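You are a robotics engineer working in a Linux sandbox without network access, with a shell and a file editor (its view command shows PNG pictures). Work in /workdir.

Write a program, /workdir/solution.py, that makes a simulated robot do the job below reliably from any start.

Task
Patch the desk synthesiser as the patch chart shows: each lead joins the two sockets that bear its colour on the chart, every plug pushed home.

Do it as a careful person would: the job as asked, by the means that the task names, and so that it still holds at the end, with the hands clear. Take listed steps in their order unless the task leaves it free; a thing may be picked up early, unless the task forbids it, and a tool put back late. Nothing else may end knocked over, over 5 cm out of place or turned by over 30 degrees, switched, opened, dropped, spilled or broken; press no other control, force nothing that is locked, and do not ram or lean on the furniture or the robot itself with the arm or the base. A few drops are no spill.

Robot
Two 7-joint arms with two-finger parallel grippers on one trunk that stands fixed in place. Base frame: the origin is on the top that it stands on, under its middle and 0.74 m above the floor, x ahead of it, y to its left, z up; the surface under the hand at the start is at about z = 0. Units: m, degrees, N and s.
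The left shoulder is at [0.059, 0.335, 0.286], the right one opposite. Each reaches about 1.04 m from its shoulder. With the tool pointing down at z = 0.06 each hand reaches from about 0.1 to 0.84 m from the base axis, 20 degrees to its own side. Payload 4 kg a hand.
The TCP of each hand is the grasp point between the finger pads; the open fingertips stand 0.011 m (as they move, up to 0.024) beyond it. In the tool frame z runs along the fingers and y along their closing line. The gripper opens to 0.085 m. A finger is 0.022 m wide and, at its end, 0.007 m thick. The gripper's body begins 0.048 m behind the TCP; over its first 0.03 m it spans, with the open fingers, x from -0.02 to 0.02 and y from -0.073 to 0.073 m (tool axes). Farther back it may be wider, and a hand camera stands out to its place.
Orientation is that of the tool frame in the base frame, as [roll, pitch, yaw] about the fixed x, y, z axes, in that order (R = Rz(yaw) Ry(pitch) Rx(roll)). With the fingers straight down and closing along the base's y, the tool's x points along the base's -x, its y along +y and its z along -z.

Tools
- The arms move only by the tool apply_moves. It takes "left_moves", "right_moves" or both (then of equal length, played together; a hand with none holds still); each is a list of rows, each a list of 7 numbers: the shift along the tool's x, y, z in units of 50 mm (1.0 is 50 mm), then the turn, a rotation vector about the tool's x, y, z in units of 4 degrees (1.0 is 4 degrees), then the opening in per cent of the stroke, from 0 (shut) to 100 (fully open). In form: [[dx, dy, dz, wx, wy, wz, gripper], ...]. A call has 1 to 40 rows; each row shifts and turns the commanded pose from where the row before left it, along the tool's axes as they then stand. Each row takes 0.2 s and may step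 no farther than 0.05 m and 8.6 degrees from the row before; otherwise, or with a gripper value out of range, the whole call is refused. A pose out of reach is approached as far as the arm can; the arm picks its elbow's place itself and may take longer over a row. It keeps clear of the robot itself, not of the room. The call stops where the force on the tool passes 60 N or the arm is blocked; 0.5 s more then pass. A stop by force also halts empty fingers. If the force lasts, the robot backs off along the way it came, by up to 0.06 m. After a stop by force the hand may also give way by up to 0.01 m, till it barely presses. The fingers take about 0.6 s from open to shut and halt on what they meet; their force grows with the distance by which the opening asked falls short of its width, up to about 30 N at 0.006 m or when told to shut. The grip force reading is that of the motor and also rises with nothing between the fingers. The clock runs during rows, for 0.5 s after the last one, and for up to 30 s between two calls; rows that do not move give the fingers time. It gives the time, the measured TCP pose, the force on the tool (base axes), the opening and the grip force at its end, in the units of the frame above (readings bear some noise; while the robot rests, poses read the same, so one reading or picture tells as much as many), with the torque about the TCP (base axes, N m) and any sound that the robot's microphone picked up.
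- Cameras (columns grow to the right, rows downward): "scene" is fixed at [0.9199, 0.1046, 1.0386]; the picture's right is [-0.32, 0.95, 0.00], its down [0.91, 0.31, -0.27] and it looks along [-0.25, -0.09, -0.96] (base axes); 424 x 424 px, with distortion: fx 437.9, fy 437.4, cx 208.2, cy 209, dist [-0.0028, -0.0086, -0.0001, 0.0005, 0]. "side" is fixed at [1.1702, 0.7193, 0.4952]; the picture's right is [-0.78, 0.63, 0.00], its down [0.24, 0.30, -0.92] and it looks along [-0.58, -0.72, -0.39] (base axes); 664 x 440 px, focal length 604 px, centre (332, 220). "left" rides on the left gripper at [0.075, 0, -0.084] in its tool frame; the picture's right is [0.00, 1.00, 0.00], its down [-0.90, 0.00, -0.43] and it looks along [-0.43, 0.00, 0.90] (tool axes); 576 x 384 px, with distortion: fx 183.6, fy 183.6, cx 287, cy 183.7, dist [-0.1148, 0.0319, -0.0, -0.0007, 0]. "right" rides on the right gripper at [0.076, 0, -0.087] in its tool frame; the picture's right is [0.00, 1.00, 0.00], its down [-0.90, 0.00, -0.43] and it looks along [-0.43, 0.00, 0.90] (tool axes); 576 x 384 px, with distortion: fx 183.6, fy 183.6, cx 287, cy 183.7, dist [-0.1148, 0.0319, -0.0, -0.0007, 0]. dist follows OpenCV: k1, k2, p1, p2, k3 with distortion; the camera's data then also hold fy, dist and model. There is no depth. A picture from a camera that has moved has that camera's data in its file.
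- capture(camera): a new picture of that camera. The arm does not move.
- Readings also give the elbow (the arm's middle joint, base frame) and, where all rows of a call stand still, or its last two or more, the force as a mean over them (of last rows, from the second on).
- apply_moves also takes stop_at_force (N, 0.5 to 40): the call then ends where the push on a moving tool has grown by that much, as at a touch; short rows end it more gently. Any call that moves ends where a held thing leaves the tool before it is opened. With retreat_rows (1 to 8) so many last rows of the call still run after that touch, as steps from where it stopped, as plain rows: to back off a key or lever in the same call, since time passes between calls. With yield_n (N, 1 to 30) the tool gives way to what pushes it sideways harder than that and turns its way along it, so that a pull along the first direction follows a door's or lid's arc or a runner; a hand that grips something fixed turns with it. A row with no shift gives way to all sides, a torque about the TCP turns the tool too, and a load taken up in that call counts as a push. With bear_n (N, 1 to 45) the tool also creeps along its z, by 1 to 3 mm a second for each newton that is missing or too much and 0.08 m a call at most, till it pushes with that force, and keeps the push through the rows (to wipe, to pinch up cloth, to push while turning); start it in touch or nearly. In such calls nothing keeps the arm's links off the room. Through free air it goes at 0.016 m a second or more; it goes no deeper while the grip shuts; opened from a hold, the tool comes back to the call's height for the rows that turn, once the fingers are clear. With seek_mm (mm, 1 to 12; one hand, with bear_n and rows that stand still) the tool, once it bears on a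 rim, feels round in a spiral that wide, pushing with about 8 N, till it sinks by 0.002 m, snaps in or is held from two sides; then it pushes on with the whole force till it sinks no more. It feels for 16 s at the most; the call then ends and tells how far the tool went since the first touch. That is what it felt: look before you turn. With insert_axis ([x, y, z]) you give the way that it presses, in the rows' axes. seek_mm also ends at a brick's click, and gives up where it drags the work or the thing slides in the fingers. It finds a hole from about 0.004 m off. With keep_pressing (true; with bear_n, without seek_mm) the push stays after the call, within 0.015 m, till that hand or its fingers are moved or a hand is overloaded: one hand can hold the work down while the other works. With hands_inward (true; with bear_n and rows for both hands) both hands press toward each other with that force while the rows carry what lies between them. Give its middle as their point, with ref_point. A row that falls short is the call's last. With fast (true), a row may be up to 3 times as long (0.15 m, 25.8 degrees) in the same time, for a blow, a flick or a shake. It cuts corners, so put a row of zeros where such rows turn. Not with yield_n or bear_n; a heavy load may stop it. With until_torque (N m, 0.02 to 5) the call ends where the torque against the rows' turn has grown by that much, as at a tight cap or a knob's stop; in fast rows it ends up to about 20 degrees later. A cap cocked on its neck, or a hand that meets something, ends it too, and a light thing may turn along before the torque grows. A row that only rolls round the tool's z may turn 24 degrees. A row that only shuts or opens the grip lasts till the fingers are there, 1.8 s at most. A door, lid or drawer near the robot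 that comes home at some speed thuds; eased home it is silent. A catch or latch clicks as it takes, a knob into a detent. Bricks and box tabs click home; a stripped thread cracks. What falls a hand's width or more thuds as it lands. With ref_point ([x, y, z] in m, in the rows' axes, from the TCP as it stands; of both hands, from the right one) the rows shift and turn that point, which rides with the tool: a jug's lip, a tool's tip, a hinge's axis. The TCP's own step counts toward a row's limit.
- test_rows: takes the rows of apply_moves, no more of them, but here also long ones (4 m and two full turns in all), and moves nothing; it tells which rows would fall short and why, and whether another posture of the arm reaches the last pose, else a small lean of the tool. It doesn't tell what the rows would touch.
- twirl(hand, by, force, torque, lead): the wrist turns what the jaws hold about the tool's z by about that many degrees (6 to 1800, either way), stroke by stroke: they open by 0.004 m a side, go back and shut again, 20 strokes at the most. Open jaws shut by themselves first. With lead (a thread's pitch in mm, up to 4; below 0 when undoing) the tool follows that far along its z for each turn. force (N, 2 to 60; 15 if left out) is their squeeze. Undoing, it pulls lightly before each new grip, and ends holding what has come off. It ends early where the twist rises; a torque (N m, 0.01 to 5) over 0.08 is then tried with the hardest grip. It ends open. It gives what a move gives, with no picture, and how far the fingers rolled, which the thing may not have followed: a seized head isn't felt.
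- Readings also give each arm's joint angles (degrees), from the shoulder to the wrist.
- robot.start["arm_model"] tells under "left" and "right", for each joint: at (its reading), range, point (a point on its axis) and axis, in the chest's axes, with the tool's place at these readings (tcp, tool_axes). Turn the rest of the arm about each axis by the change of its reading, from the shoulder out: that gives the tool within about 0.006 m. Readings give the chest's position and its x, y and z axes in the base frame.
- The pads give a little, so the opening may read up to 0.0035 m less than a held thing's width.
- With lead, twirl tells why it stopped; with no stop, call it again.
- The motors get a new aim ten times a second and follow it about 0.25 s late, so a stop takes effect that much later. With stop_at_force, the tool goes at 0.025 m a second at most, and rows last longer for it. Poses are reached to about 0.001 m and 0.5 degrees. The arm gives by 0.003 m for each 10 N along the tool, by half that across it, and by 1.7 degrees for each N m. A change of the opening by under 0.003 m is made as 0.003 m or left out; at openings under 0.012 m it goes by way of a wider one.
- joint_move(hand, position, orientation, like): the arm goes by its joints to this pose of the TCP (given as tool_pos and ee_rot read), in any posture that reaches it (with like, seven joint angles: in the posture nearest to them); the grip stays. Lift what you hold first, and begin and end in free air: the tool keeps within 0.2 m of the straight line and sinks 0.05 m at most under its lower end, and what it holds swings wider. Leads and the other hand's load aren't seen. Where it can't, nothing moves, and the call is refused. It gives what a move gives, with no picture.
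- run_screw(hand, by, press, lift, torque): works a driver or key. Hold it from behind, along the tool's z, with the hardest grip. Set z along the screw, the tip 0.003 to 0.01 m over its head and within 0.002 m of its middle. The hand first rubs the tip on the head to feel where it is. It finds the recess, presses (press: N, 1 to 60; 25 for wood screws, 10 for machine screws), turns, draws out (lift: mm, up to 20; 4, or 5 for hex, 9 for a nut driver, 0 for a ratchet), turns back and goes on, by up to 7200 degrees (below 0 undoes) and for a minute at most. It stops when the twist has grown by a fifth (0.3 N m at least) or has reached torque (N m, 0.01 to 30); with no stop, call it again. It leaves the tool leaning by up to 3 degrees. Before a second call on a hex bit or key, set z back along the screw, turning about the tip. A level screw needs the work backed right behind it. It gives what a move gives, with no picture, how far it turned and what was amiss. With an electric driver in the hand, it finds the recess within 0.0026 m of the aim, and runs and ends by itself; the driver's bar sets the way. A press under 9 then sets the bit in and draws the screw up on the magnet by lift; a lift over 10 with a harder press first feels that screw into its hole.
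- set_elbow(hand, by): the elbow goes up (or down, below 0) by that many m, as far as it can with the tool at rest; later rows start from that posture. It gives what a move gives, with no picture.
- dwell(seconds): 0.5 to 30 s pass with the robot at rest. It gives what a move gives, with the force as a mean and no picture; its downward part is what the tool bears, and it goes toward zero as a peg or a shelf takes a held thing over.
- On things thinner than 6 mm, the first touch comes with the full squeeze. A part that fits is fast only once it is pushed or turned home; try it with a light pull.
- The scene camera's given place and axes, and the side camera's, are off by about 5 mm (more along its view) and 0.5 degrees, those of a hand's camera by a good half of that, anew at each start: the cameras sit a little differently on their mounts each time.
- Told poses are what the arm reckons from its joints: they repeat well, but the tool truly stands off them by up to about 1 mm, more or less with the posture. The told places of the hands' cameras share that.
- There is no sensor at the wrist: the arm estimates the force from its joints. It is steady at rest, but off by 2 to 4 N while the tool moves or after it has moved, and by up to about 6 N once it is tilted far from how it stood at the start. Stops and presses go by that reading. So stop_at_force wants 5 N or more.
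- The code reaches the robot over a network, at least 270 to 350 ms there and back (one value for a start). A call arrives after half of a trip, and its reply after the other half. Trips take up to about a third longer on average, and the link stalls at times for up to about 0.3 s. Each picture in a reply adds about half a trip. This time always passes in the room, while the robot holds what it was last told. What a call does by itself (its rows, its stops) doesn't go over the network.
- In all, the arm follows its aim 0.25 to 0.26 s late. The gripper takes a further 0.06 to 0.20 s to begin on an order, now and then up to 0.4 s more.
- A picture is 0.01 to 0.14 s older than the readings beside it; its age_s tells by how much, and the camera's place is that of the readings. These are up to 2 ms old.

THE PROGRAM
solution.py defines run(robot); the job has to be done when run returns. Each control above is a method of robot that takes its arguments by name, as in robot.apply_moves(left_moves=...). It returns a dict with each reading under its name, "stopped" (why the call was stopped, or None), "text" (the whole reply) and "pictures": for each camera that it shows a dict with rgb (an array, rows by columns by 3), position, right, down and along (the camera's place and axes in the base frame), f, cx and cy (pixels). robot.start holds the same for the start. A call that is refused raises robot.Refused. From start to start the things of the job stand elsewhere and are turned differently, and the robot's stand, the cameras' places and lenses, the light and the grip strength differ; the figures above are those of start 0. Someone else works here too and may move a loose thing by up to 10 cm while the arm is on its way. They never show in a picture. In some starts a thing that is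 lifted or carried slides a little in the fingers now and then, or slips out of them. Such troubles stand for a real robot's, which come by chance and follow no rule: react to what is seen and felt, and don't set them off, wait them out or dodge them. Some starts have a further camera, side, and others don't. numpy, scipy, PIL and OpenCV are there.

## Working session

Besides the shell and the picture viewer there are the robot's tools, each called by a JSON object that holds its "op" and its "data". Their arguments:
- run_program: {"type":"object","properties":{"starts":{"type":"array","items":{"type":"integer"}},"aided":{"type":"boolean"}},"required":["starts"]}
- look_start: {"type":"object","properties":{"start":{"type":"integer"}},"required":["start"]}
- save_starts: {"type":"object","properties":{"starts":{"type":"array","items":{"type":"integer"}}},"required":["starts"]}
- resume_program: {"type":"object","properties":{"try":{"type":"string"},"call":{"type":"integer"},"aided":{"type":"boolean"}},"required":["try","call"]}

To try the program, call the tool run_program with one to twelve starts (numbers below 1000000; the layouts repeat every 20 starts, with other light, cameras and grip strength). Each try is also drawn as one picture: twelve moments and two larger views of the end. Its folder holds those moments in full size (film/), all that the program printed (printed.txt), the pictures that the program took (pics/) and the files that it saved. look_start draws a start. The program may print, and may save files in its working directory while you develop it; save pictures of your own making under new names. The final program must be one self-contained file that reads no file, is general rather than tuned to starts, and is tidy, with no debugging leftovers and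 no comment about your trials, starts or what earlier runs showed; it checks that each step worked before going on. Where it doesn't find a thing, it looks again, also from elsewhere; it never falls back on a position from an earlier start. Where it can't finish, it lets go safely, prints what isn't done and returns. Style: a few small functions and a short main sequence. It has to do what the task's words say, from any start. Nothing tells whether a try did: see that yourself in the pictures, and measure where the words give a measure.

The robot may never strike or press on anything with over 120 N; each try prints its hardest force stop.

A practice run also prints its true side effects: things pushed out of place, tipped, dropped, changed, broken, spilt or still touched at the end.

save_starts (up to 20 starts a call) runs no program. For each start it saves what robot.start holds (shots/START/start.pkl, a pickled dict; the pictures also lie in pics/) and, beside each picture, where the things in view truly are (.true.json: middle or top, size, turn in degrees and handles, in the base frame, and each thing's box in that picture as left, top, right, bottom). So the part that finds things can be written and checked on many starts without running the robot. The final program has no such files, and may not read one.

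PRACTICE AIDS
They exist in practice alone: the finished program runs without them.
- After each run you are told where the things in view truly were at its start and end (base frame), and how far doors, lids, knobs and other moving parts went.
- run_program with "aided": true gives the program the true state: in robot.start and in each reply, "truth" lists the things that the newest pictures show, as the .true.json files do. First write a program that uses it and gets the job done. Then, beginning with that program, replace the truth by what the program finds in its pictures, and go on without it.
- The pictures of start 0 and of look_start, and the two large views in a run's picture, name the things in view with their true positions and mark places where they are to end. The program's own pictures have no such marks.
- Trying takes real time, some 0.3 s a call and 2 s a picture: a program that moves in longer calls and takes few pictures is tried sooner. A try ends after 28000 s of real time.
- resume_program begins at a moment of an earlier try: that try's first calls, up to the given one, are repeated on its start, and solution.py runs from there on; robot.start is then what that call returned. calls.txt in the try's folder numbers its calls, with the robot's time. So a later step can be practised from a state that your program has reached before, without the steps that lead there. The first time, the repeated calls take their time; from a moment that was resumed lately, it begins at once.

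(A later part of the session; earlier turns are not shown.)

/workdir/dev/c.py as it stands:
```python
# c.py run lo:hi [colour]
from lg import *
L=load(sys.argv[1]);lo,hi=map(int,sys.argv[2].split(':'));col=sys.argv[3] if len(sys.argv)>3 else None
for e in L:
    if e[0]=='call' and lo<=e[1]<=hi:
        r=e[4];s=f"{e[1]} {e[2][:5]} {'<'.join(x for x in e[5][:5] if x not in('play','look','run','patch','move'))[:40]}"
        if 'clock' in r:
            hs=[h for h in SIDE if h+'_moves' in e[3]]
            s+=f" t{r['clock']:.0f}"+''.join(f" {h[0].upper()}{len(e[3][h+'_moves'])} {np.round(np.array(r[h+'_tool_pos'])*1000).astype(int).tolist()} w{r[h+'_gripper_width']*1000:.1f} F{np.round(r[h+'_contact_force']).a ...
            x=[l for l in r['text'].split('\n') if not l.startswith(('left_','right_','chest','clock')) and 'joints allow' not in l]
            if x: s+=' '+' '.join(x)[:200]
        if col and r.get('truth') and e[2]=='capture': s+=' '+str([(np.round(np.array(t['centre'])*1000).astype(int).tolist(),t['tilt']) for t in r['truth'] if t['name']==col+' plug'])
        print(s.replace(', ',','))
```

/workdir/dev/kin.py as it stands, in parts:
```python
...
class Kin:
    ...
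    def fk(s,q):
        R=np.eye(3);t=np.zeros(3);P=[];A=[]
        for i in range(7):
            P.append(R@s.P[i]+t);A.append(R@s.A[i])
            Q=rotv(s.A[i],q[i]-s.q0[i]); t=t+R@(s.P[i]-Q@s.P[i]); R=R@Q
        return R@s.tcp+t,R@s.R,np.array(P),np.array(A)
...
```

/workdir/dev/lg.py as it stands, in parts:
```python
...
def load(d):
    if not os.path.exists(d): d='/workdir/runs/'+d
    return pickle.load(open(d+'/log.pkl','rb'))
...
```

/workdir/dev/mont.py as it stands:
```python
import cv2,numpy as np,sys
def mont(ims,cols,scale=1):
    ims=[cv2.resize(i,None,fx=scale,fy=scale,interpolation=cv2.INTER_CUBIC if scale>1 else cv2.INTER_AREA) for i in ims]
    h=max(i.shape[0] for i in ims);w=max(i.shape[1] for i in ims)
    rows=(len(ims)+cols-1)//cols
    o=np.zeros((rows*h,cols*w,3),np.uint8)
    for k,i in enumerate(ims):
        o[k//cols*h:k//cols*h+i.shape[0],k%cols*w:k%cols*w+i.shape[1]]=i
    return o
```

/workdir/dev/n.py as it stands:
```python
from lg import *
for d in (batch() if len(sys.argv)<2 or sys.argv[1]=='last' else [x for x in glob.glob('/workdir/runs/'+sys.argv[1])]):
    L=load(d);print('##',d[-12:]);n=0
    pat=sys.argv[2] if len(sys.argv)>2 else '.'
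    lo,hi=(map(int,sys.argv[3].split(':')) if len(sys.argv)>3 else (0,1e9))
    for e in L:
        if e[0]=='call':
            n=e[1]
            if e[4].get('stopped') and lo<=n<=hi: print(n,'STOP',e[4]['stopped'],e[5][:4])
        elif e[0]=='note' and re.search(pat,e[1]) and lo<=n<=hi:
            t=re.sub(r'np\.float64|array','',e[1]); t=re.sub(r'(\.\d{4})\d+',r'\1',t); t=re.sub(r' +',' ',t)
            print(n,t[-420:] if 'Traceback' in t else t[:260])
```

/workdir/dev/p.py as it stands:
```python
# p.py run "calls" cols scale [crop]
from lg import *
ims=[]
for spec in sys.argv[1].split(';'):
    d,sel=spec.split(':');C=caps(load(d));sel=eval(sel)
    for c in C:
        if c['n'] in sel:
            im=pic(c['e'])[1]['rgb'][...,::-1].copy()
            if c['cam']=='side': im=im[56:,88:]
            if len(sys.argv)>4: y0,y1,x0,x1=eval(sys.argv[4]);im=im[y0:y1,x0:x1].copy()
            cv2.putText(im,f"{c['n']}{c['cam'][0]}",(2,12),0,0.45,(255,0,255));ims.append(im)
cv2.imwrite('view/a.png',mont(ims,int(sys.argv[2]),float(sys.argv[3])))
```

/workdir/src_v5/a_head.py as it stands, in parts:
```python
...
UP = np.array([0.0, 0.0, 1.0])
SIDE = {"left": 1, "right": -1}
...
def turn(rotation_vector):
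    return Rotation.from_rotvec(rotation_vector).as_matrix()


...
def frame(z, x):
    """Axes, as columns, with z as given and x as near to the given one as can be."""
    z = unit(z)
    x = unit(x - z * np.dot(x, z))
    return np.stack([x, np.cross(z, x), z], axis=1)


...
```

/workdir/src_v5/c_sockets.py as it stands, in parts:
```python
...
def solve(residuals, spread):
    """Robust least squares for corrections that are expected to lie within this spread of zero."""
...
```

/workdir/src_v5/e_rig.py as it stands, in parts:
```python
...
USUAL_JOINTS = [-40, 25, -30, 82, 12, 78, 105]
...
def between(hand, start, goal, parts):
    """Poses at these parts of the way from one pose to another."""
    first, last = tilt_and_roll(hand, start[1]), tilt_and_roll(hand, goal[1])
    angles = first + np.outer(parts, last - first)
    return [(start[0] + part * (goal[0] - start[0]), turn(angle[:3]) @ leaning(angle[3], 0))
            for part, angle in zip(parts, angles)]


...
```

```bash
cd /workdir; python3 dev/n.py last '.' | cut -c1-300
```

```text
## s/029_start0
2 rest left 5.8 [7.8354, 0.2279, 0.7961] [0.4803, 0.4998, 0.3206] [0.1822, 0.4169, 0.6791] [-33.4, 21.1, -16.7, 78.8, 5.9, 81.1, 111.3] clock: 5.8|left_tool_pos: [0.4803, 0.4998, 0.3206]|left_ee_rot: [179.8, -0.2, -94.4]|left_contact_force: [0.1, 0.6, -0.1]|left
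3 by -0.03 left 8.3 [32.2579, 0.2275, 0.7957] [0.4803, 0.4998, 0.3207] [0.167, 0.5081, 0.6521] [-56.6, 30.4, -58.6, 78.0, 25.4, 85.7, 93.7] clock: 8.3|left_tool_pos: [0.4803, 0.4998, 0.3207]|left_ee_rot: [179.9, -0.2, -93.9]|left_contact_force: [0.9, -0.5, 0.6]|
4 by -0.1 left 10.7 [74.047, 0.2261, 0.7959] [0.4804, 0.4997, 0.3205] [0.205, 0.626, 0.5479] [-61.7, 52.4, -98.7, 77.8, 53.6, 104.3, 70.2] clock: 10.7|left_tool_pos: [0.4804, 0.4997, 0.3205]|left_ee_rot: [179.9, -0.2, -93.9]|left_contact_force: [0.6, 0.0, 0.1]|l
5 by 0.05 left 12.3 [55.9346, 0.2269, 0.7953] [0.4803, 0.4997, 0.321] [0.1791, 0.584, 0.5998] [-62.5, 42.6, -83.7, 77.7, 42.3, 94.9, 79.4] clock: 12.3|left_tool_pos: [0.4803, 0.4997, 0.321]|left_ee_rot: [179.9, -0.1, -93.9]|left_contact_force: [-0.1, -0.3, 0.7]|
6 by 0.3 left 15.1 [14.2847, 0.2277, 0.7952] [0.4801, 0.4996, 0.3211] [0.175, 0.4411, 0.675] [-41.8, 22.8, -30.0, 78.5, 11.1, 81.8, 106.1] clock: 15.1|left_tool_pos: [0.4801, 0.4996, 0.3211]|left_ee_rot: [179.9, -0.2, -93.9]|left_contact_force: [0.5, -0.6, 0.4]|
7 by 0.05 left 16.9 [4.7657, 0.2279, 0.7954] [0.4802, 0.4996, 0.3209] [0.185, 0.405, 0.68] [-28.6, 20.4, -9.5, 79.1, 3.2, 80.9, 113.1] clock: 16.9|left_tool_pos: [0.4802, 0.4996, 0.3209]|left_ee_rot: [179.9, -0.2, -93.9]|left_contact_force: [0.6, 0.3, 0.5]|left_
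8 by -0.02 left 19.3 [24.5505, 0.2275, 0.7956] [0.4802, 0.4998, 0.3208] [0.169, 0.48, 0.6641] [-51.7, 26.7, -47.7, 78.2, 19.4, 83.6, 98.9] clock: 19.3|left_tool_pos: [0.4802, 0.4998, 0.3208]|left_ee_rot: [179.9, -0.2, -93.9]|left_contact_force: [0.3, 0.1, 0.4]|l
9 by -0.1 left 21.8 [66.624, 0.2263, 0.7958] [0.4803, 0.4996, 0.3206] [0.1929, 0.6109, 0.57] [-62.5, 48.4, -92.8, 77.7, 49.1, 100.2, 73.8] clock: 21.8|left_tool_pos: [0.4803, 0.4996, 0.3206]|left_ee_rot: [179.9, -0.2, -93.9]|left_contact_force: [-0.2, 0.5, 0.1]|
9 rest right 21.8 [24.6793, 0.2277, 0.7971] [0.4804, -0.5003, 0.32] [0.1691, -0.4799, 0.6642] [-51.7, 26.7, -47.9, 78.4, 20.0, 83.4, 99.0] clock: 21.8|left_tool_pos: [0.4803, 0.4996, 0.3206]|left_ee_rot: [179.9, -0.2, -93.9]|left_contact_force: [-0.2, 0.5, 0.1]|
10 by -0.03 right 23.7 [41.9176, 0.2278, 0.7969] [0.4803, -0.5006, 0.3201] [0.1689, -0.541, 0.634] [-60.3, 35.1, -70.1, 78.2, 33.0, 88.7, 87.7] clock: 23.7|left_tool_pos: [0.4803, 0.4997, 0.3208]|left_ee_rot: [179.8, -0.2, -93.9]|left_contact_force: [-0.2, 0.4, 0
11 by -0.1 right 25.8 [77.5626, 0.2268, 0.7973] [0.4807, -0.5002, 0.3198] [0.2109, -0.6319, 0.5371] [-61.3, 54.1, -101.3, 78.1, 56.0, 106.1, 68.5] clock: 25.8|left_tool_pos: [0.4802, 0.4997, 0.3208]|left_ee_rot: [179.9, -0.2, -93.9]|left_contact_force: [0.0, 0.5,
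12 by 0.05 right 27.3 [63.2977, 0.2271, 0.7969] [0.4805, -0.5007, 0.3201] [0.1878, -0.603, 0.5799] [-62.7, 46.5, -90.1, 78.0, 47.4, 98.3, 75.3] clock: 27.3|left_tool_pos: [0.4803, 0.4997, 0.3208]|left_ee_rot: [179.9, -0.2, -93.9]|left_contact_force: [-0.2, 0.5, -
13 by 0.3 right 30.4 [11.7077, 0.2278, 0.7968] [0.4806, -0.5003, 0.3199] [0.177, -0.4309, 0.677] [-38.5, 21.9, -24.6, 79.0, 9.2, 81.0, 107.9] clock: 30.4|left_tool_pos: [0.4802, 0.4997, 0.3209]|left_ee_rot: [179.9, -0.2, -93.9]|left_contact_force: [0.0, 0.4, 0.0]
14 by 0.05 right 31.6 [11.7071, 0.228, 0.7971] [0.4805, -0.5004, 0.3199] [0.177, -0.4309, 0.677] [-38.5, 21.9, -24.7, 79.0, 9.2, 81.0, 107.8] clock: 31.6|left_tool_pos: [0.4803, 0.4997, 0.3208]|left_ee_rot: [179.9, -0.2, -93.9]|left_contact_force: [-0.2, 0.3, -0.
15 by -0.02 right 33.6 [26.5974, 0.2273, 0.7972] [0.4805, -0.5006, 0.3199] [0.1679, -0.487, 0.6609] [-53.2, 27.5, -50.7, 78.4, 21.2, 83.7, 97.3] clock: 33.6|left_tool_pos: [0.4803, 0.4997, 0.3208]|left_ee_rot: [179.8, -0.2, -93.9]|left_contact_force: [-0.2, 0.3, 
16 by -0.1 right 36.1 [70.4057, 0.2269, 0.797] [0.4804, -0.5006, 0.3197] [0.1978, -0.619, 0.559] [-62.3, 50.3, -95.7, 78.2, 51.7, 101.9, 71.8] clock: 36.1|left_tool_pos: [0.4803, 0.4997, 0.3208]|left_ee_rot: [179.9, -0.2, -93.9]|left_contact_force: [0.2, 0.4, 0.0
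17 moved left 42.7 [76.1336, 0.2989, 0.7469] [0.4984, 0.1504, 0.2984] [0.314, 0.5561, 0.5347] [-39.3, 54.5, -112.5, 116.6, 80.5, 71.0, 120.1] clock: 42.7|left_tool_pos: [0.4984, 0.1504, 0.2984]|left_ee_rot: [179.5, 37.0, 149.5]|left_contact_force: [-0.5, -0.8, 0.
18 by 0.3 left 46.5 [14.8425, 0.2993, 0.7467] [0.4984, 0.1502, 0.2985] [0.11, 0.3991, 0.6982] [-47.1, 12.5, -74.1, 116.6, 19.6, 23.8, 172.2] clock: 46.5|left_tool_pos: [0.4984, 0.1502, 0.2985]|left_ee_rot: [179.5, 37.1, 149.6]|left_contact_force: [0.8, 0.7, -0.5]
19 by -0.05 left 49.1 [40.9364, 0.299, 0.7468] [0.4984, 0.15, 0.2985] [0.187, 0.499, 0.6498] [-49.6, 31.0, -95.0, 116.5, 60.3, 39.8, 135.1] clock: 49.1|left_tool_pos: [0.4984, 0.15, 0.2985]|left_ee_rot: [179.5, 37.1, 149.6]|left_contact_force: [0.6, 0.2, -0.1]|le
20 by -0.1 left 51.2 [72.3614, 0.2984, 0.7477] [0.4988, 0.1492, 0.2986] [0.2999, 0.5549, 0.5481] [-40.7, 52.2, -110.7, 116.5, 78.9, 67.3, 121.1] clock: 51.2|left_tool_pos: [0.4988, 0.1492, 0.2986]|left_ee_rot: [179.8, 37.1, 149.6]|left_contact_force: [1.1, -0.9, 
21 by 0.3 left 54.5 [19.3646, 0.2993, 0.7475] [0.4985, 0.1497, 0.2982] [0.122, 0.4189, 0.693] [-49.5, 15.7, -79.4, 116.5, 29.1, 25.4, 163.4] clock: 54.5|left_tool_pos: [0.4985, 0.1497, 0.2982]|left_ee_rot: [179.6, 37.1, 149.6]|left_contact_force: [0.9, 1.1, -0.8]
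22 jm left 62.1 [-2.0929, 0.2992, 0.7471] [0.5001, 0.1502, 0.2996] [0.0771, 0.3179, 0.7061] [55.8, 2.1, 40.5, 119.2, 155.4, -24.4, 33.5] clock: 62.1|left_tool_pos: [0.5001, 0.1502, 0.2996]|left_ee_rot: [-180.0, 37.6, 150.1]|left_contact_force: [1.8, -0.4, -0.1]|l
23 by 0.3 left 63.3 [-2.0886, 0.2993, 0.7472] [0.5002, 0.1501, 0.2996] [0.0771, 0.3179, 0.7061] [55.8, 2.1, 40.4, 119.2, 155.4, -24.4, 33.4] clock: 63.3|left_tool_pos: [0.5002, 0.1501, 0.2996]|left_ee_rot: [179.9, 37.6, 150.0]|left_contact_force: [1.8, -0.5, 0.0]
24 by -0.05 left 66.9 [-40.0377, 0.3, 0.747] [0.5002, 0.1501, 0.2999] [0.0659, 0.13, 0.6559] [92.2, 27.4, 103.8, 119.7, 113.2, -52.3, 73.0] clock: 66.9|left_tool_pos: [0.5002, 0.1501, 0.2999]|left_ee_rot: [-180.0, 37.5, 150.0]|left_contact_force: [-0.1, 0.1, 1.0]
25 by 0.02 left 68.2 [-32.9684, 0.2999, 0.7467] [0.5, 0.15, 0.2999] [0.0609, 0.163, 0.672] [94.2, 22.4, 100.8, 119.7, 117.4, -46.2, 69.6] clock: 68.2|left_tool_pos: [0.5, 0.15, 0.2999]|left_ee_rot: [-180.0, 37.6, 150.0]|left_contact_force: [0.6, 0.0, 1.1]|left_ft
26 by -0.15 left 71.0 [-81.5162, 0.3016, 0.7468] [0.5001, 0.1502, 0.2998] [0.1511, -0.009, 0.519] [77.4, 55.6, 121.6, 119.5, 97.8, -91.0, 82.1] clock: 71.0|left_tool_pos: [0.5001, 0.1502, 0.2998]|left_ee_rot: [179.9, 37.5, 150.0]|left_contact_force: [0.6, 0.2, -0
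27 by 0.4 left 74.6 [-9.9594, 0.2988, 0.7475] [0.5003, 0.15, 0.2997] [0.068, 0.278, 0.7029] [93.4, 6.2, 83.9, 119.4, 142.2, -28.8, 47.2] clock: 74.6|left_tool_pos: [0.5003, 0.15, 0.2997]|left_ee_rot: [179.9, 37.3, 149.8]|left_contact_force: [0.3, 1.1, 0.3]|left_f
28 by -0.1 left 77.5 [-58.651, 0.3004, 0.7474] [0.5003, 0.1502, 0.2997] [0.0932, 0.054, 0.6019] [86.0, 40.5, 111.6, 119.3, 105.3, -69.6, 78.7] clock: 77.5|left_tool_pos: [0.5003, 0.1502, 0.2997]|left_ee_rot: [179.8, 37.2, 149.8]|left_contact_force: [1.7, -0.8, 0.
28 real 42 cpu 0
```

```bash
cd /workdir; cat dev/lg.py; cat dev/y5.py | head -30
```

```text
import sys,pickle,glob,re,os;sys.path.insert(0,'/workdir/dev')
from mont import *
exec(''.join(open(f).read() for f in sorted(glob.glob('/workdir/src/[a-y]_*.py'))))
np.set_printoptions(precision=4,suppress=True,linewidth=200)
def note(*a): pass
def batch(k=-1):
    ds=sorted(glob.glob('/workdir/runs/*'),key=lambda d:(d.split('/')[-1][:3],int(d.split('start')[-1])));ids=sorted({d.split('/')[-1][:3] for d in ds}); i=ids[k] if isinstance(k,int) else k
    return [d for d in ds if d.split('/')[-1][:3]==i]
def load(d):
    if not os.path.exists(d): d='/workdir/runs/'+d
    return pickle.load(open(d+'/log.pkl','rb'))
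def pic(e):
    c=e[3]['camera'];p=dict(e[4]['pictures'][c]);p['rgb']=cv2.imdecode(p['rgb'],1);return c,p
def caps(L):
    out=[];last=L[0][1];mount={h:np.zeros(6) for h in SIDE};synth=None
    for e in L:
        if e[0]=='note':
            m=re.match(r'mount (\w+) (\[.*?\]) (\[.*?\])',e[1])
            if m: mount=dict(mount);mount[m[1]]=np.array(eval(m[2]));synth=np.array(eval(m[3]))
        if e[0]!='call':continue
        if e[2]=='capture': out.append(dict(n=e[1],e=e,cam=e[3]['camera'],st=e[5],last=last,mount=mount,synth=synth,truth=e[4].get('truth')))
        elif 'clock' in e[4]: last=e[4]
    return out
def vw(c):
    cam,p=pic(c['e']);v=View(cam,p);v.raw=p['rgb'];return v.shifted(c['mount'][cam]) if cam in SIDE else v
def pose_of(r,h): return np.array(r[h+'_tool_pos']),Rotation.from_euler('xyz',r[h+'_ee_rot'],degrees=True).as_matrix()
def notes(L): return [e[1] for e in L if e[0]=='note']
from lg import *
from kin import *
D=[]
for d in batch('028')+batch('025'):
    L=load(d);st=L[0][1];last=st;K={h:Kin(st,h) for h in SIDE}
    for e in L:
        if e[0]!='call' or 'clock' not in e[4]: continue
        r=e[4]
        if e[2]=='apply_moves' and not r['stopped'] and 'out of reach' not in r['text'] and 'nudge' not in e[5]:
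            for h in SIDE:
                if h+'_moves' in e[3]:
                    D.append(dict(d=d[-11:],n=e[1],h=h,K=K[h],q0=np.radians(last[h+'_joint angles']),q1=np.radians(r[h+'_joint angles']),rows=np.array(e[3][h+'_moves']),dt=r['clock']-last['clock'],both=len(e[3])>1,st=[x for x in e[5] if x not in('play','move','_p','travel','take_up','visit')][0]))
        last=r
pickle.dump(D,open('dev/moves.pkl','wb'));print(len(D))
```

```bash
cd /workdir; cat > dev/z1.py <<'EOF'
from lg import *
from kin import *
from multiprocessing import Pool
D=pickle.load(open('dev/moves.pkl','rb'))
def swivel(K,q,h):
    p,R,P,A=K.fk(q);sh,el,wr=P[1],P[3],P[5];top,_,line=frame(wr-sh,UP).T
    return np.degrees(np.arctan2(SIDE[h]*(el-sh)@np.cross(top,line),(el-sh)@top))
def step(K,q,pt,Rt):
    for it in range(2):
        p0,R0,P,A=K.fk(q);E=Rt@R0.T
        e=np.r_[pt-p0,0.3*0.5*np.array([E[2,1]-E[1,2],E[0,2]-E[2,0],E[1,0]-E[0,1]])]
        J=np.vstack([np.cross(A,p0-P).T,0.3*A.T]);q=q+J.T@np.linalg.solve(J@J.T+1e-5*np.eye(6),e)
    return q,J
def setsw(K,q,h,s,p,R):
    for it in range(60):
        q,J=step(K,q,p,R);c=swivel(K,q,h)
        if abs(c-s)<1.5: break
        n=np.linalg.svd(J)[2][-1];g=(swivel(K,q+0.01*n,h)-c)/0.01
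        q=q+n*np.clip((s-c)/g,-0.15,0.15)
    return q
def reach(K,h,p,R,s):
    q=np.radians(USUAL_JOINTS);p0,R0,_,_=K.fk(q);q=setsw(K,q,h,45,p0,R0)
    for k,(pt,Rt) in enumerate(between(h,(p0,R0),(p,R),np.arange(1,25)/24)):
        q,_=step(K,q,pt,Rt)
        if k%4==3:q=setsw(K,q,h,45,pt,Rt)
    return setsw(K,q,h,s,p,R)
def margin(K,q): return np.degrees(np.minimum(q-K.lim[:,0],K.lim[:,1]-q))
def one(i):
    m=D[i];K=m['K'];h=m['h'];pp,RR,_,_=K.fk(m['q0']);out=[];q=reach(K,h,pp,RR,45)
    for s in (30,45,60):
        q0=setsw(K,q,h,s,pp,RR);qq=q0;p,R=pp,RR;sw=[];mg=[margin(K,q0)];q6=[]
        for row in m['rows']:
            p=p+R@row[:3]*0.05;R=R@turn(np.radians(row[3:6]*4));qq,_=step(K,qq,p,R);sw.append(swivel(K,qq,h));mg.append(margin(K,qq));q6.append(np.degrees(qq[5]))
        mg=np.min(mg,0);out.append((min(sw),max(sw),mg.min(),mg.argmin()+1,min(q6)))
    return out
if __name__=='__main__':
    I=[i for i,m in enumerate(D) if len(m['rows'])>=5];I=list(np.random.default_rng(0).choice(I,900,replace=False))
    with Pool() as P: O=np.array(P.map(one,I))
    for k,s in enumerate((30,45,60)):
        print(s,'minsw',np.percentile(O[:,k,0],[0,0.5,2,10,50]).round(),'maxsw',np.percentile(O[:,k,1],[50,90,98,100]).round(),'margin',np.percentile(O[:,k,2],[0,0.5,2,5,10]).round(),'minq6',np.percentile(O[:,k,4],[0,0.5,2,10]).round(),'joints',np.bincount(O[O[:,k,2]<5,k,3].astype(int),minlength=8)[1:])
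    for j in np.argsort(O[:,1,0])[:8].tolist()+np.argsort(O[:,1,2])[:16].tolist():
        m=D[I[j]];print(m['d'],m['n'],m['h'][0],m['st'],len(m['rows']),O[j].round().astype(int).tolist())
EOF
nproc; free -g | head -2; time OMP_NUM_THREADS=1 python3 dev/z1.py
```

```text
2
               total        used        free      shared  buff/cache   available
Mem:               3           0           3           0           0           3
30 minsw [-28. -16.   6.  16.  28.] maxsw [31. 44. 62. 87.] margin [-140. -106.  -36.   -1.   10.] minq6 [-35. -29.   3.  21.] joints [ 0  0  0  0  0  5 62]
45 minsw [ 5. 13. 20. 32. 44.] maxsw [46. 60. 76. 99.] margin [-127.  -92.  -11.   11.   16.] minq6 [-30.  -7.  18.  32.] joints [ 0  0  0  0  0  6 25]
60 minsw [15. 25. 34. 47. 59.] maxsw [ 60.  75.  92. 120.] margin [-139.  -60.   -3.    6.   12.] minq6 [-38.   9.  25.  46.] joints [ 0  0  0  0  0 19 18]
028_start55 413 l lift 20 [[16, 30, 18, 5, -18], [5, 43, 21, 4, -25], [54, 59, 21, 4, 29]]
025_start38 581 l park 40 [[0, 30, -85, 7, 48], [7, 45, -67, 7, 46], [15, 60, -51, 7, 49]]
025_start38 434 r side_by_side 17 [[5, 31, -32, 7, 16], [11, 45, -3, 7, 17], [20, 60, 16, 4, 24]]
025_start38 343 l park 38 [[3, 30, -74, 7, 38], [11, 45, -52, 7, 37], [20, 60, -32, 7, 42]]
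025_start38 414 l side_by_side 28 [[7, 31, -38, 7, 16], [12, 46, -11, 7, 18], [21, 60, 6, 7, 25]]
025_start38 651 l side_by_side 17 [[8, 30, -36, 7, 17], [14, 45, -8, 7, 20], [25, 60, 9, 7, 28]]
025_start38 301 r side_by_side 16 [[9, 31, -33, 7, 16], [14, 45, -3, 7, 19], [25, 59, 16, 4, 26]]
025_start38 416 r let_dangle 9 [[3, 30, -32, 7, 26], [17, 45, -3, 7, 31], [35, 60, 16, 7, 41]]
028_start48 91 l take_aim 7 [[32, 42, -101, 7, -19], [46, 54, -127, 7, -30], [60, 63, -132, 7, -38]]
028_start55 393 l take_aim 7 [[32, 39, -96, 7, -17], [45, 52, -123, 7, -28], [60, 63, -130, 7, -37]]
028_start55 113 l take_aim 7 [[31, 33, -69, 7, -13], [46, 52, -115, 7, -26], [60, 63, -127, 7, -35]]
025_start26 213 l take_aim 7 [[23, 30, -2, 7, -17], [44, 49, -107, 7, -15], [60, 66, -139, 7, -28]]
025_start26 318 l take_aim 7 [[31, 38, -132, 7, 18], [45, 47, -102, 7, 13], [56, 60, -69, 7, 14]]
025_start38 314 l take_aim 7 [[31, 38, -123, 7, 10], [45, 46, -81, 7, 7], [52, 60, -42, 7, 10]]
025_start26 346 l let_go 14 [[22, 31, -106, 7, 21], [45, 45, -67, 7, 19], [60, 66, -37, 7, 27]]
025_start38 581 l park 40 [[0, 30, -85, 7, 48], [7, 45, -67, 7, 46], [15, 60, -51, 7, 49]]
025_start38 343 l park 38 [[3, 30, -74, 7, 38], [11, 45, -52, 7, 37], [20, 60, -32, 7, 42]]
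025_start26 101 l take_aim 7 [[31, 34, -95, 7, 6], [39, 45, -49, 7, 6], [46, 58, -22, 7, 10]]
025_start38 340 l let_go 14 [[19, 30, -105, 7, 15], [45, 49, -47, 7, 14], [60, 69, -22, 7, 25]]
025_start38 554 l come_over 25 [[30, 87, -36, 7, 23], [45, 94, -32, 7, 41], [60, 105, -27, 7, 57]]
025_start26 124 l let_go 14 [[14, 31, -118, 7, 10], [45, 56, -31, 7, 10], [60, 72, -14, 7, 23]]
025_start38 473 l park 35 [[8, 30, -59, 7, 29], [17, 46, -29, 7, 31], [26, 60, -10, 7, 38]]
028_start55 257 l side_by_side 17 [[29, 36, -7, 6, 45], [45, 65, -20, 6, 71], [60, 91, -31, 6, 94]]
025_start38 89 l side_by_side 11 [[11, 30, -49, 7, 17], [18, 44, -19, 7, 19], [28, 59, 3, 7, 24]]
real	0m21.103s
user	0m41.141s
sys	0m0.106s
```

```bash
cd /workdir; python3 - <<'EOF'
import re
s=open('dev/z1.py').read()
s=s.replace("def margin(K,q)","""def norm(q):
    q=q.copy()
    if q[5]<0:q[4]+=np.pi;q[6]+=np.pi;q[5]*=-1
    if q[1]<0:q[0]+=np.pi;q[2]+=np.pi;q[1]*=-1
    q=(q+np.pi)%(2*np.pi)-np.pi
    if q[6]<-1.5:q[6]+=2*np.pi
    return q
def margin(K,q)""").replace("q0=setsw(K,q,h,s,pp,RR);","q0=norm(setsw(K,q,h,s,pp,RR));")
s=s.replace("[:8].tolist()","[:0].tolist()").replace("[:16]","[:30]")
open('dev/z1.py','w').write(s)
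EOF
OMP_NUM_THREADS=1 python3 dev/z1.py
```

```text
30 minsw [-28. -16.   6.  16.  28.] maxsw [31. 44. 62. 87.] margin [-95. -47. -15.   2.  11.] minq6 [-35. -29.   7.  21.] joints [ 0  0  0  0  0  5 52]
45 minsw [ 5. 13. 20. 32. 44.] maxsw [46. 60. 76. 99.] margin [-81. -48.  -4.  12.  16.] minq6 [-25.   8.  18.  32.] joints [ 0  0  0  0  0  6 20]
60 minsw [15. 25. 34. 47. 59.] maxsw [ 60.  75.  92. 120.] margin [-69. -32.  -1.   7.  13.] minq6 [ 8. 19. 27. 46.] joints [ 0  0  0  0  0 19 14]
025_start38 314 l take_aim 7 [[31, 38, 28, 4, 10], [45, 46, -81, 7, 7], [52, 60, -42, 7, 10]]
025_start26 346 l let_go 14 [[22, 31, 30, 4, 21], [45, 45, -67, 7, 19], [60, 66, -37, 7, 27]]
025_start38 581 l park 40 [[0, 30, -85, 7, 48], [7, 45, -67, 7, 46], [15, 60, -51, 7, 49]]
025_start38 343 l park 38 [[3, 30, -74, 7, 38], [11, 45, -52, 7, 37], [20, 60, -32, 7, 42]]
025_start26 101 l take_aim 7 [[31, 34, -95, 7, 6], [39, 45, -49, 7, 6], [46, 58, -22, 7, 10]]
025_start38 340 l let_go 14 [[19, 30, 30, 4, 15], [45, 49, -47, 7, 14], [60, 69, -22, 7, 25]]
025_start38 554 l come_over 25 [[30, 87, -36, 7, 23], [45, 94, -32, 7, 41], [60, 105, -27, 7, 57]]
025_start26 124 l let_go 14 [[14, 31, 21, 4, 10], [45, 56, -31, 7, 10], [60, 72, -14, 7, 23]]
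025_start38 473 l park 35 [[8, 30, -59, 7, 29], [17, 46, -29, 7, 31], [26, 60, -10, 7, 38]]
028_start55 257 l side_by_side 17 [[29, 36, -7, 6, 45], [45, 65, -20, 6, 71], [60, 91, -31, 6, 94]]
025_start38 89 l side_by_side 11 [[11, 30, -49, 7, 17], [18, 44, -19, 7, 19], [28, 59, 3, 7, 24]]
025_start35 147 l park 37 [[6, 31, -44, 7, 28], [17, 46, -19, 7, 32], [28, 60, -3, 7, 40]]
025_start26 237 l park 36 [[8, 31, -37, 7, 25], [19, 45, -12, 7, 30], [31, 60, 5, 7, 40]]
025_start38 414 l side_by_side 28 [[7, 31, -38, 7, 16], [12, 46, -11, 7, 18], [21, 60, 6, 7, 25]]
025_start38 651 l side_by_side 17 [[8, 30, -36, 7, 17], [14, 45, -8, 7, 20], [25, 60, 9, 7, 28]]
025_start38 121 l let_go 14 [[7, 29, 20, 4, 6], [46, 64, -4, 7, 11], [60, 70, 0, 7, 25]]
028_start55 514 l take_dangling 5 [[27, 30, 8, 6, 99], [40, 45, -4, 6, 113], [53, 59, -15, 6, 126]]
025_start38 195 r side_by_side 11 [[12, 29, -37, 7, 18], [21, 45, -4, 7, 20], [33, 59, 16, 7, 29]]
028_start55 178 l carry 22 [[24, 30, -2, 6, 101], [39, 45, -4, 6, 104], [55, 60, -6, 6, 109]]
025_start38 301 r side_by_side 16 [[9, 31, -33, 7, 16], [14, 45, -3, 7, 19], [25, 59, 16, 4, 26]]
025_start38 434 r side_by_side 17 [[5, 31, -32, 7, 16], [11, 45, -3, 7, 17], [20, 60, 16, 4, 24]]
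025_start38 416 r let_dangle 9 [[3, 30, -32, 7, 26], [17, 45, -3, 7, 31], [35, 60, 16, 7, 41]]
028_start55 175 l carry 9 [[30, 36, 3, 6, 85], [45, 50, 0, 6, 90], [60, 64, -3, 6, 97]]
028_start48 542 l pinch 13 [[30, 33, 2, 6, 80], [45, 48, 1, 6, 82], [60, 63, 0, 6, 86]]
028_start48 543 l carry 11 [[17, 30, 2, 6, 90], [29, 45, 1, 6, 92], [45, 60, 0, 6, 97]]
025_start26 420 l side_by_side 12 [[30, 57, -11, 7, 39], [45, 75, 5, 7, 52], [61, 92, 14, 7, 66]]
025_start38 394 l pinch 16 [[30, 63, 12, 6, 78], [45, 77, 6, 6, 84], [60, 90, -1, 6, 91]]
028_start55 343 r park 32 [[7, 30, -8, 7, 38], [20, 45, 6, 7, 44], [34, 60, 15, 7, 53]]
025_start38 157 r park 35 [[9, 30, -16, 7, 25], [23, 46, 7, 7, 33], [35, 59, 17, 7, 42]]
028_start55 244 r carry 6 [[6, 29, 12, 6, 84], [41, 45, 8, 6, 94], [60, 62, 3, 6, 104]]
```

```bash
cd /workdir; python3 dev/c.py 028_start41 233:246 none | cut -c1-200; python3 dev/p.py "028_start41:range(234,241);028_start46:range(470,486)" 3 1.0
```

```text
233 apply lift<lift_clear<let_go<set_aside<persist t449 L20 [507,328,250] w25.1 F[-1,1,-2]
234 apply travel<park<pick_up t451 L4 [507,328,270] w25.1 F[-1,0,-1]
235 apply travel<park<pick_up t455 L18 [480,500,321] w25.1 F[0,0,-1]
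236 captu likely_places<pick_up<take_both
237 test_ reaches<easiest<visit<look_down<pick_up
238 apply travel<visit<look_down t459 R11 [423,-240,151] w42.9 F[2,-2,1]
239 apply travel<visit<look_down t461 R4 [424,-241,120] w42.9 F[0,0,1]
240 captu look_down<pick_up<take_both
241 apply travel<pinch<pick_up t464 R10 [480,-161,101] w25.8 F[0,0,0]
242 apply travel<pinch<pick_up t466 R4 [478,-160,59] w25.8 F[0,0,1]
243 captu pinch<pick_up<take_both
244 apply pinch<pick_up<take_both t468 R4 [481,-160,32] w25.8 F[0,-2,1]
245 apply pinch<pick_up<take_both t470 R4 [481,-160,24] w25.8 F[1,-1,2]
246 dwell wait<pinch<pick_up<take_both t472
```

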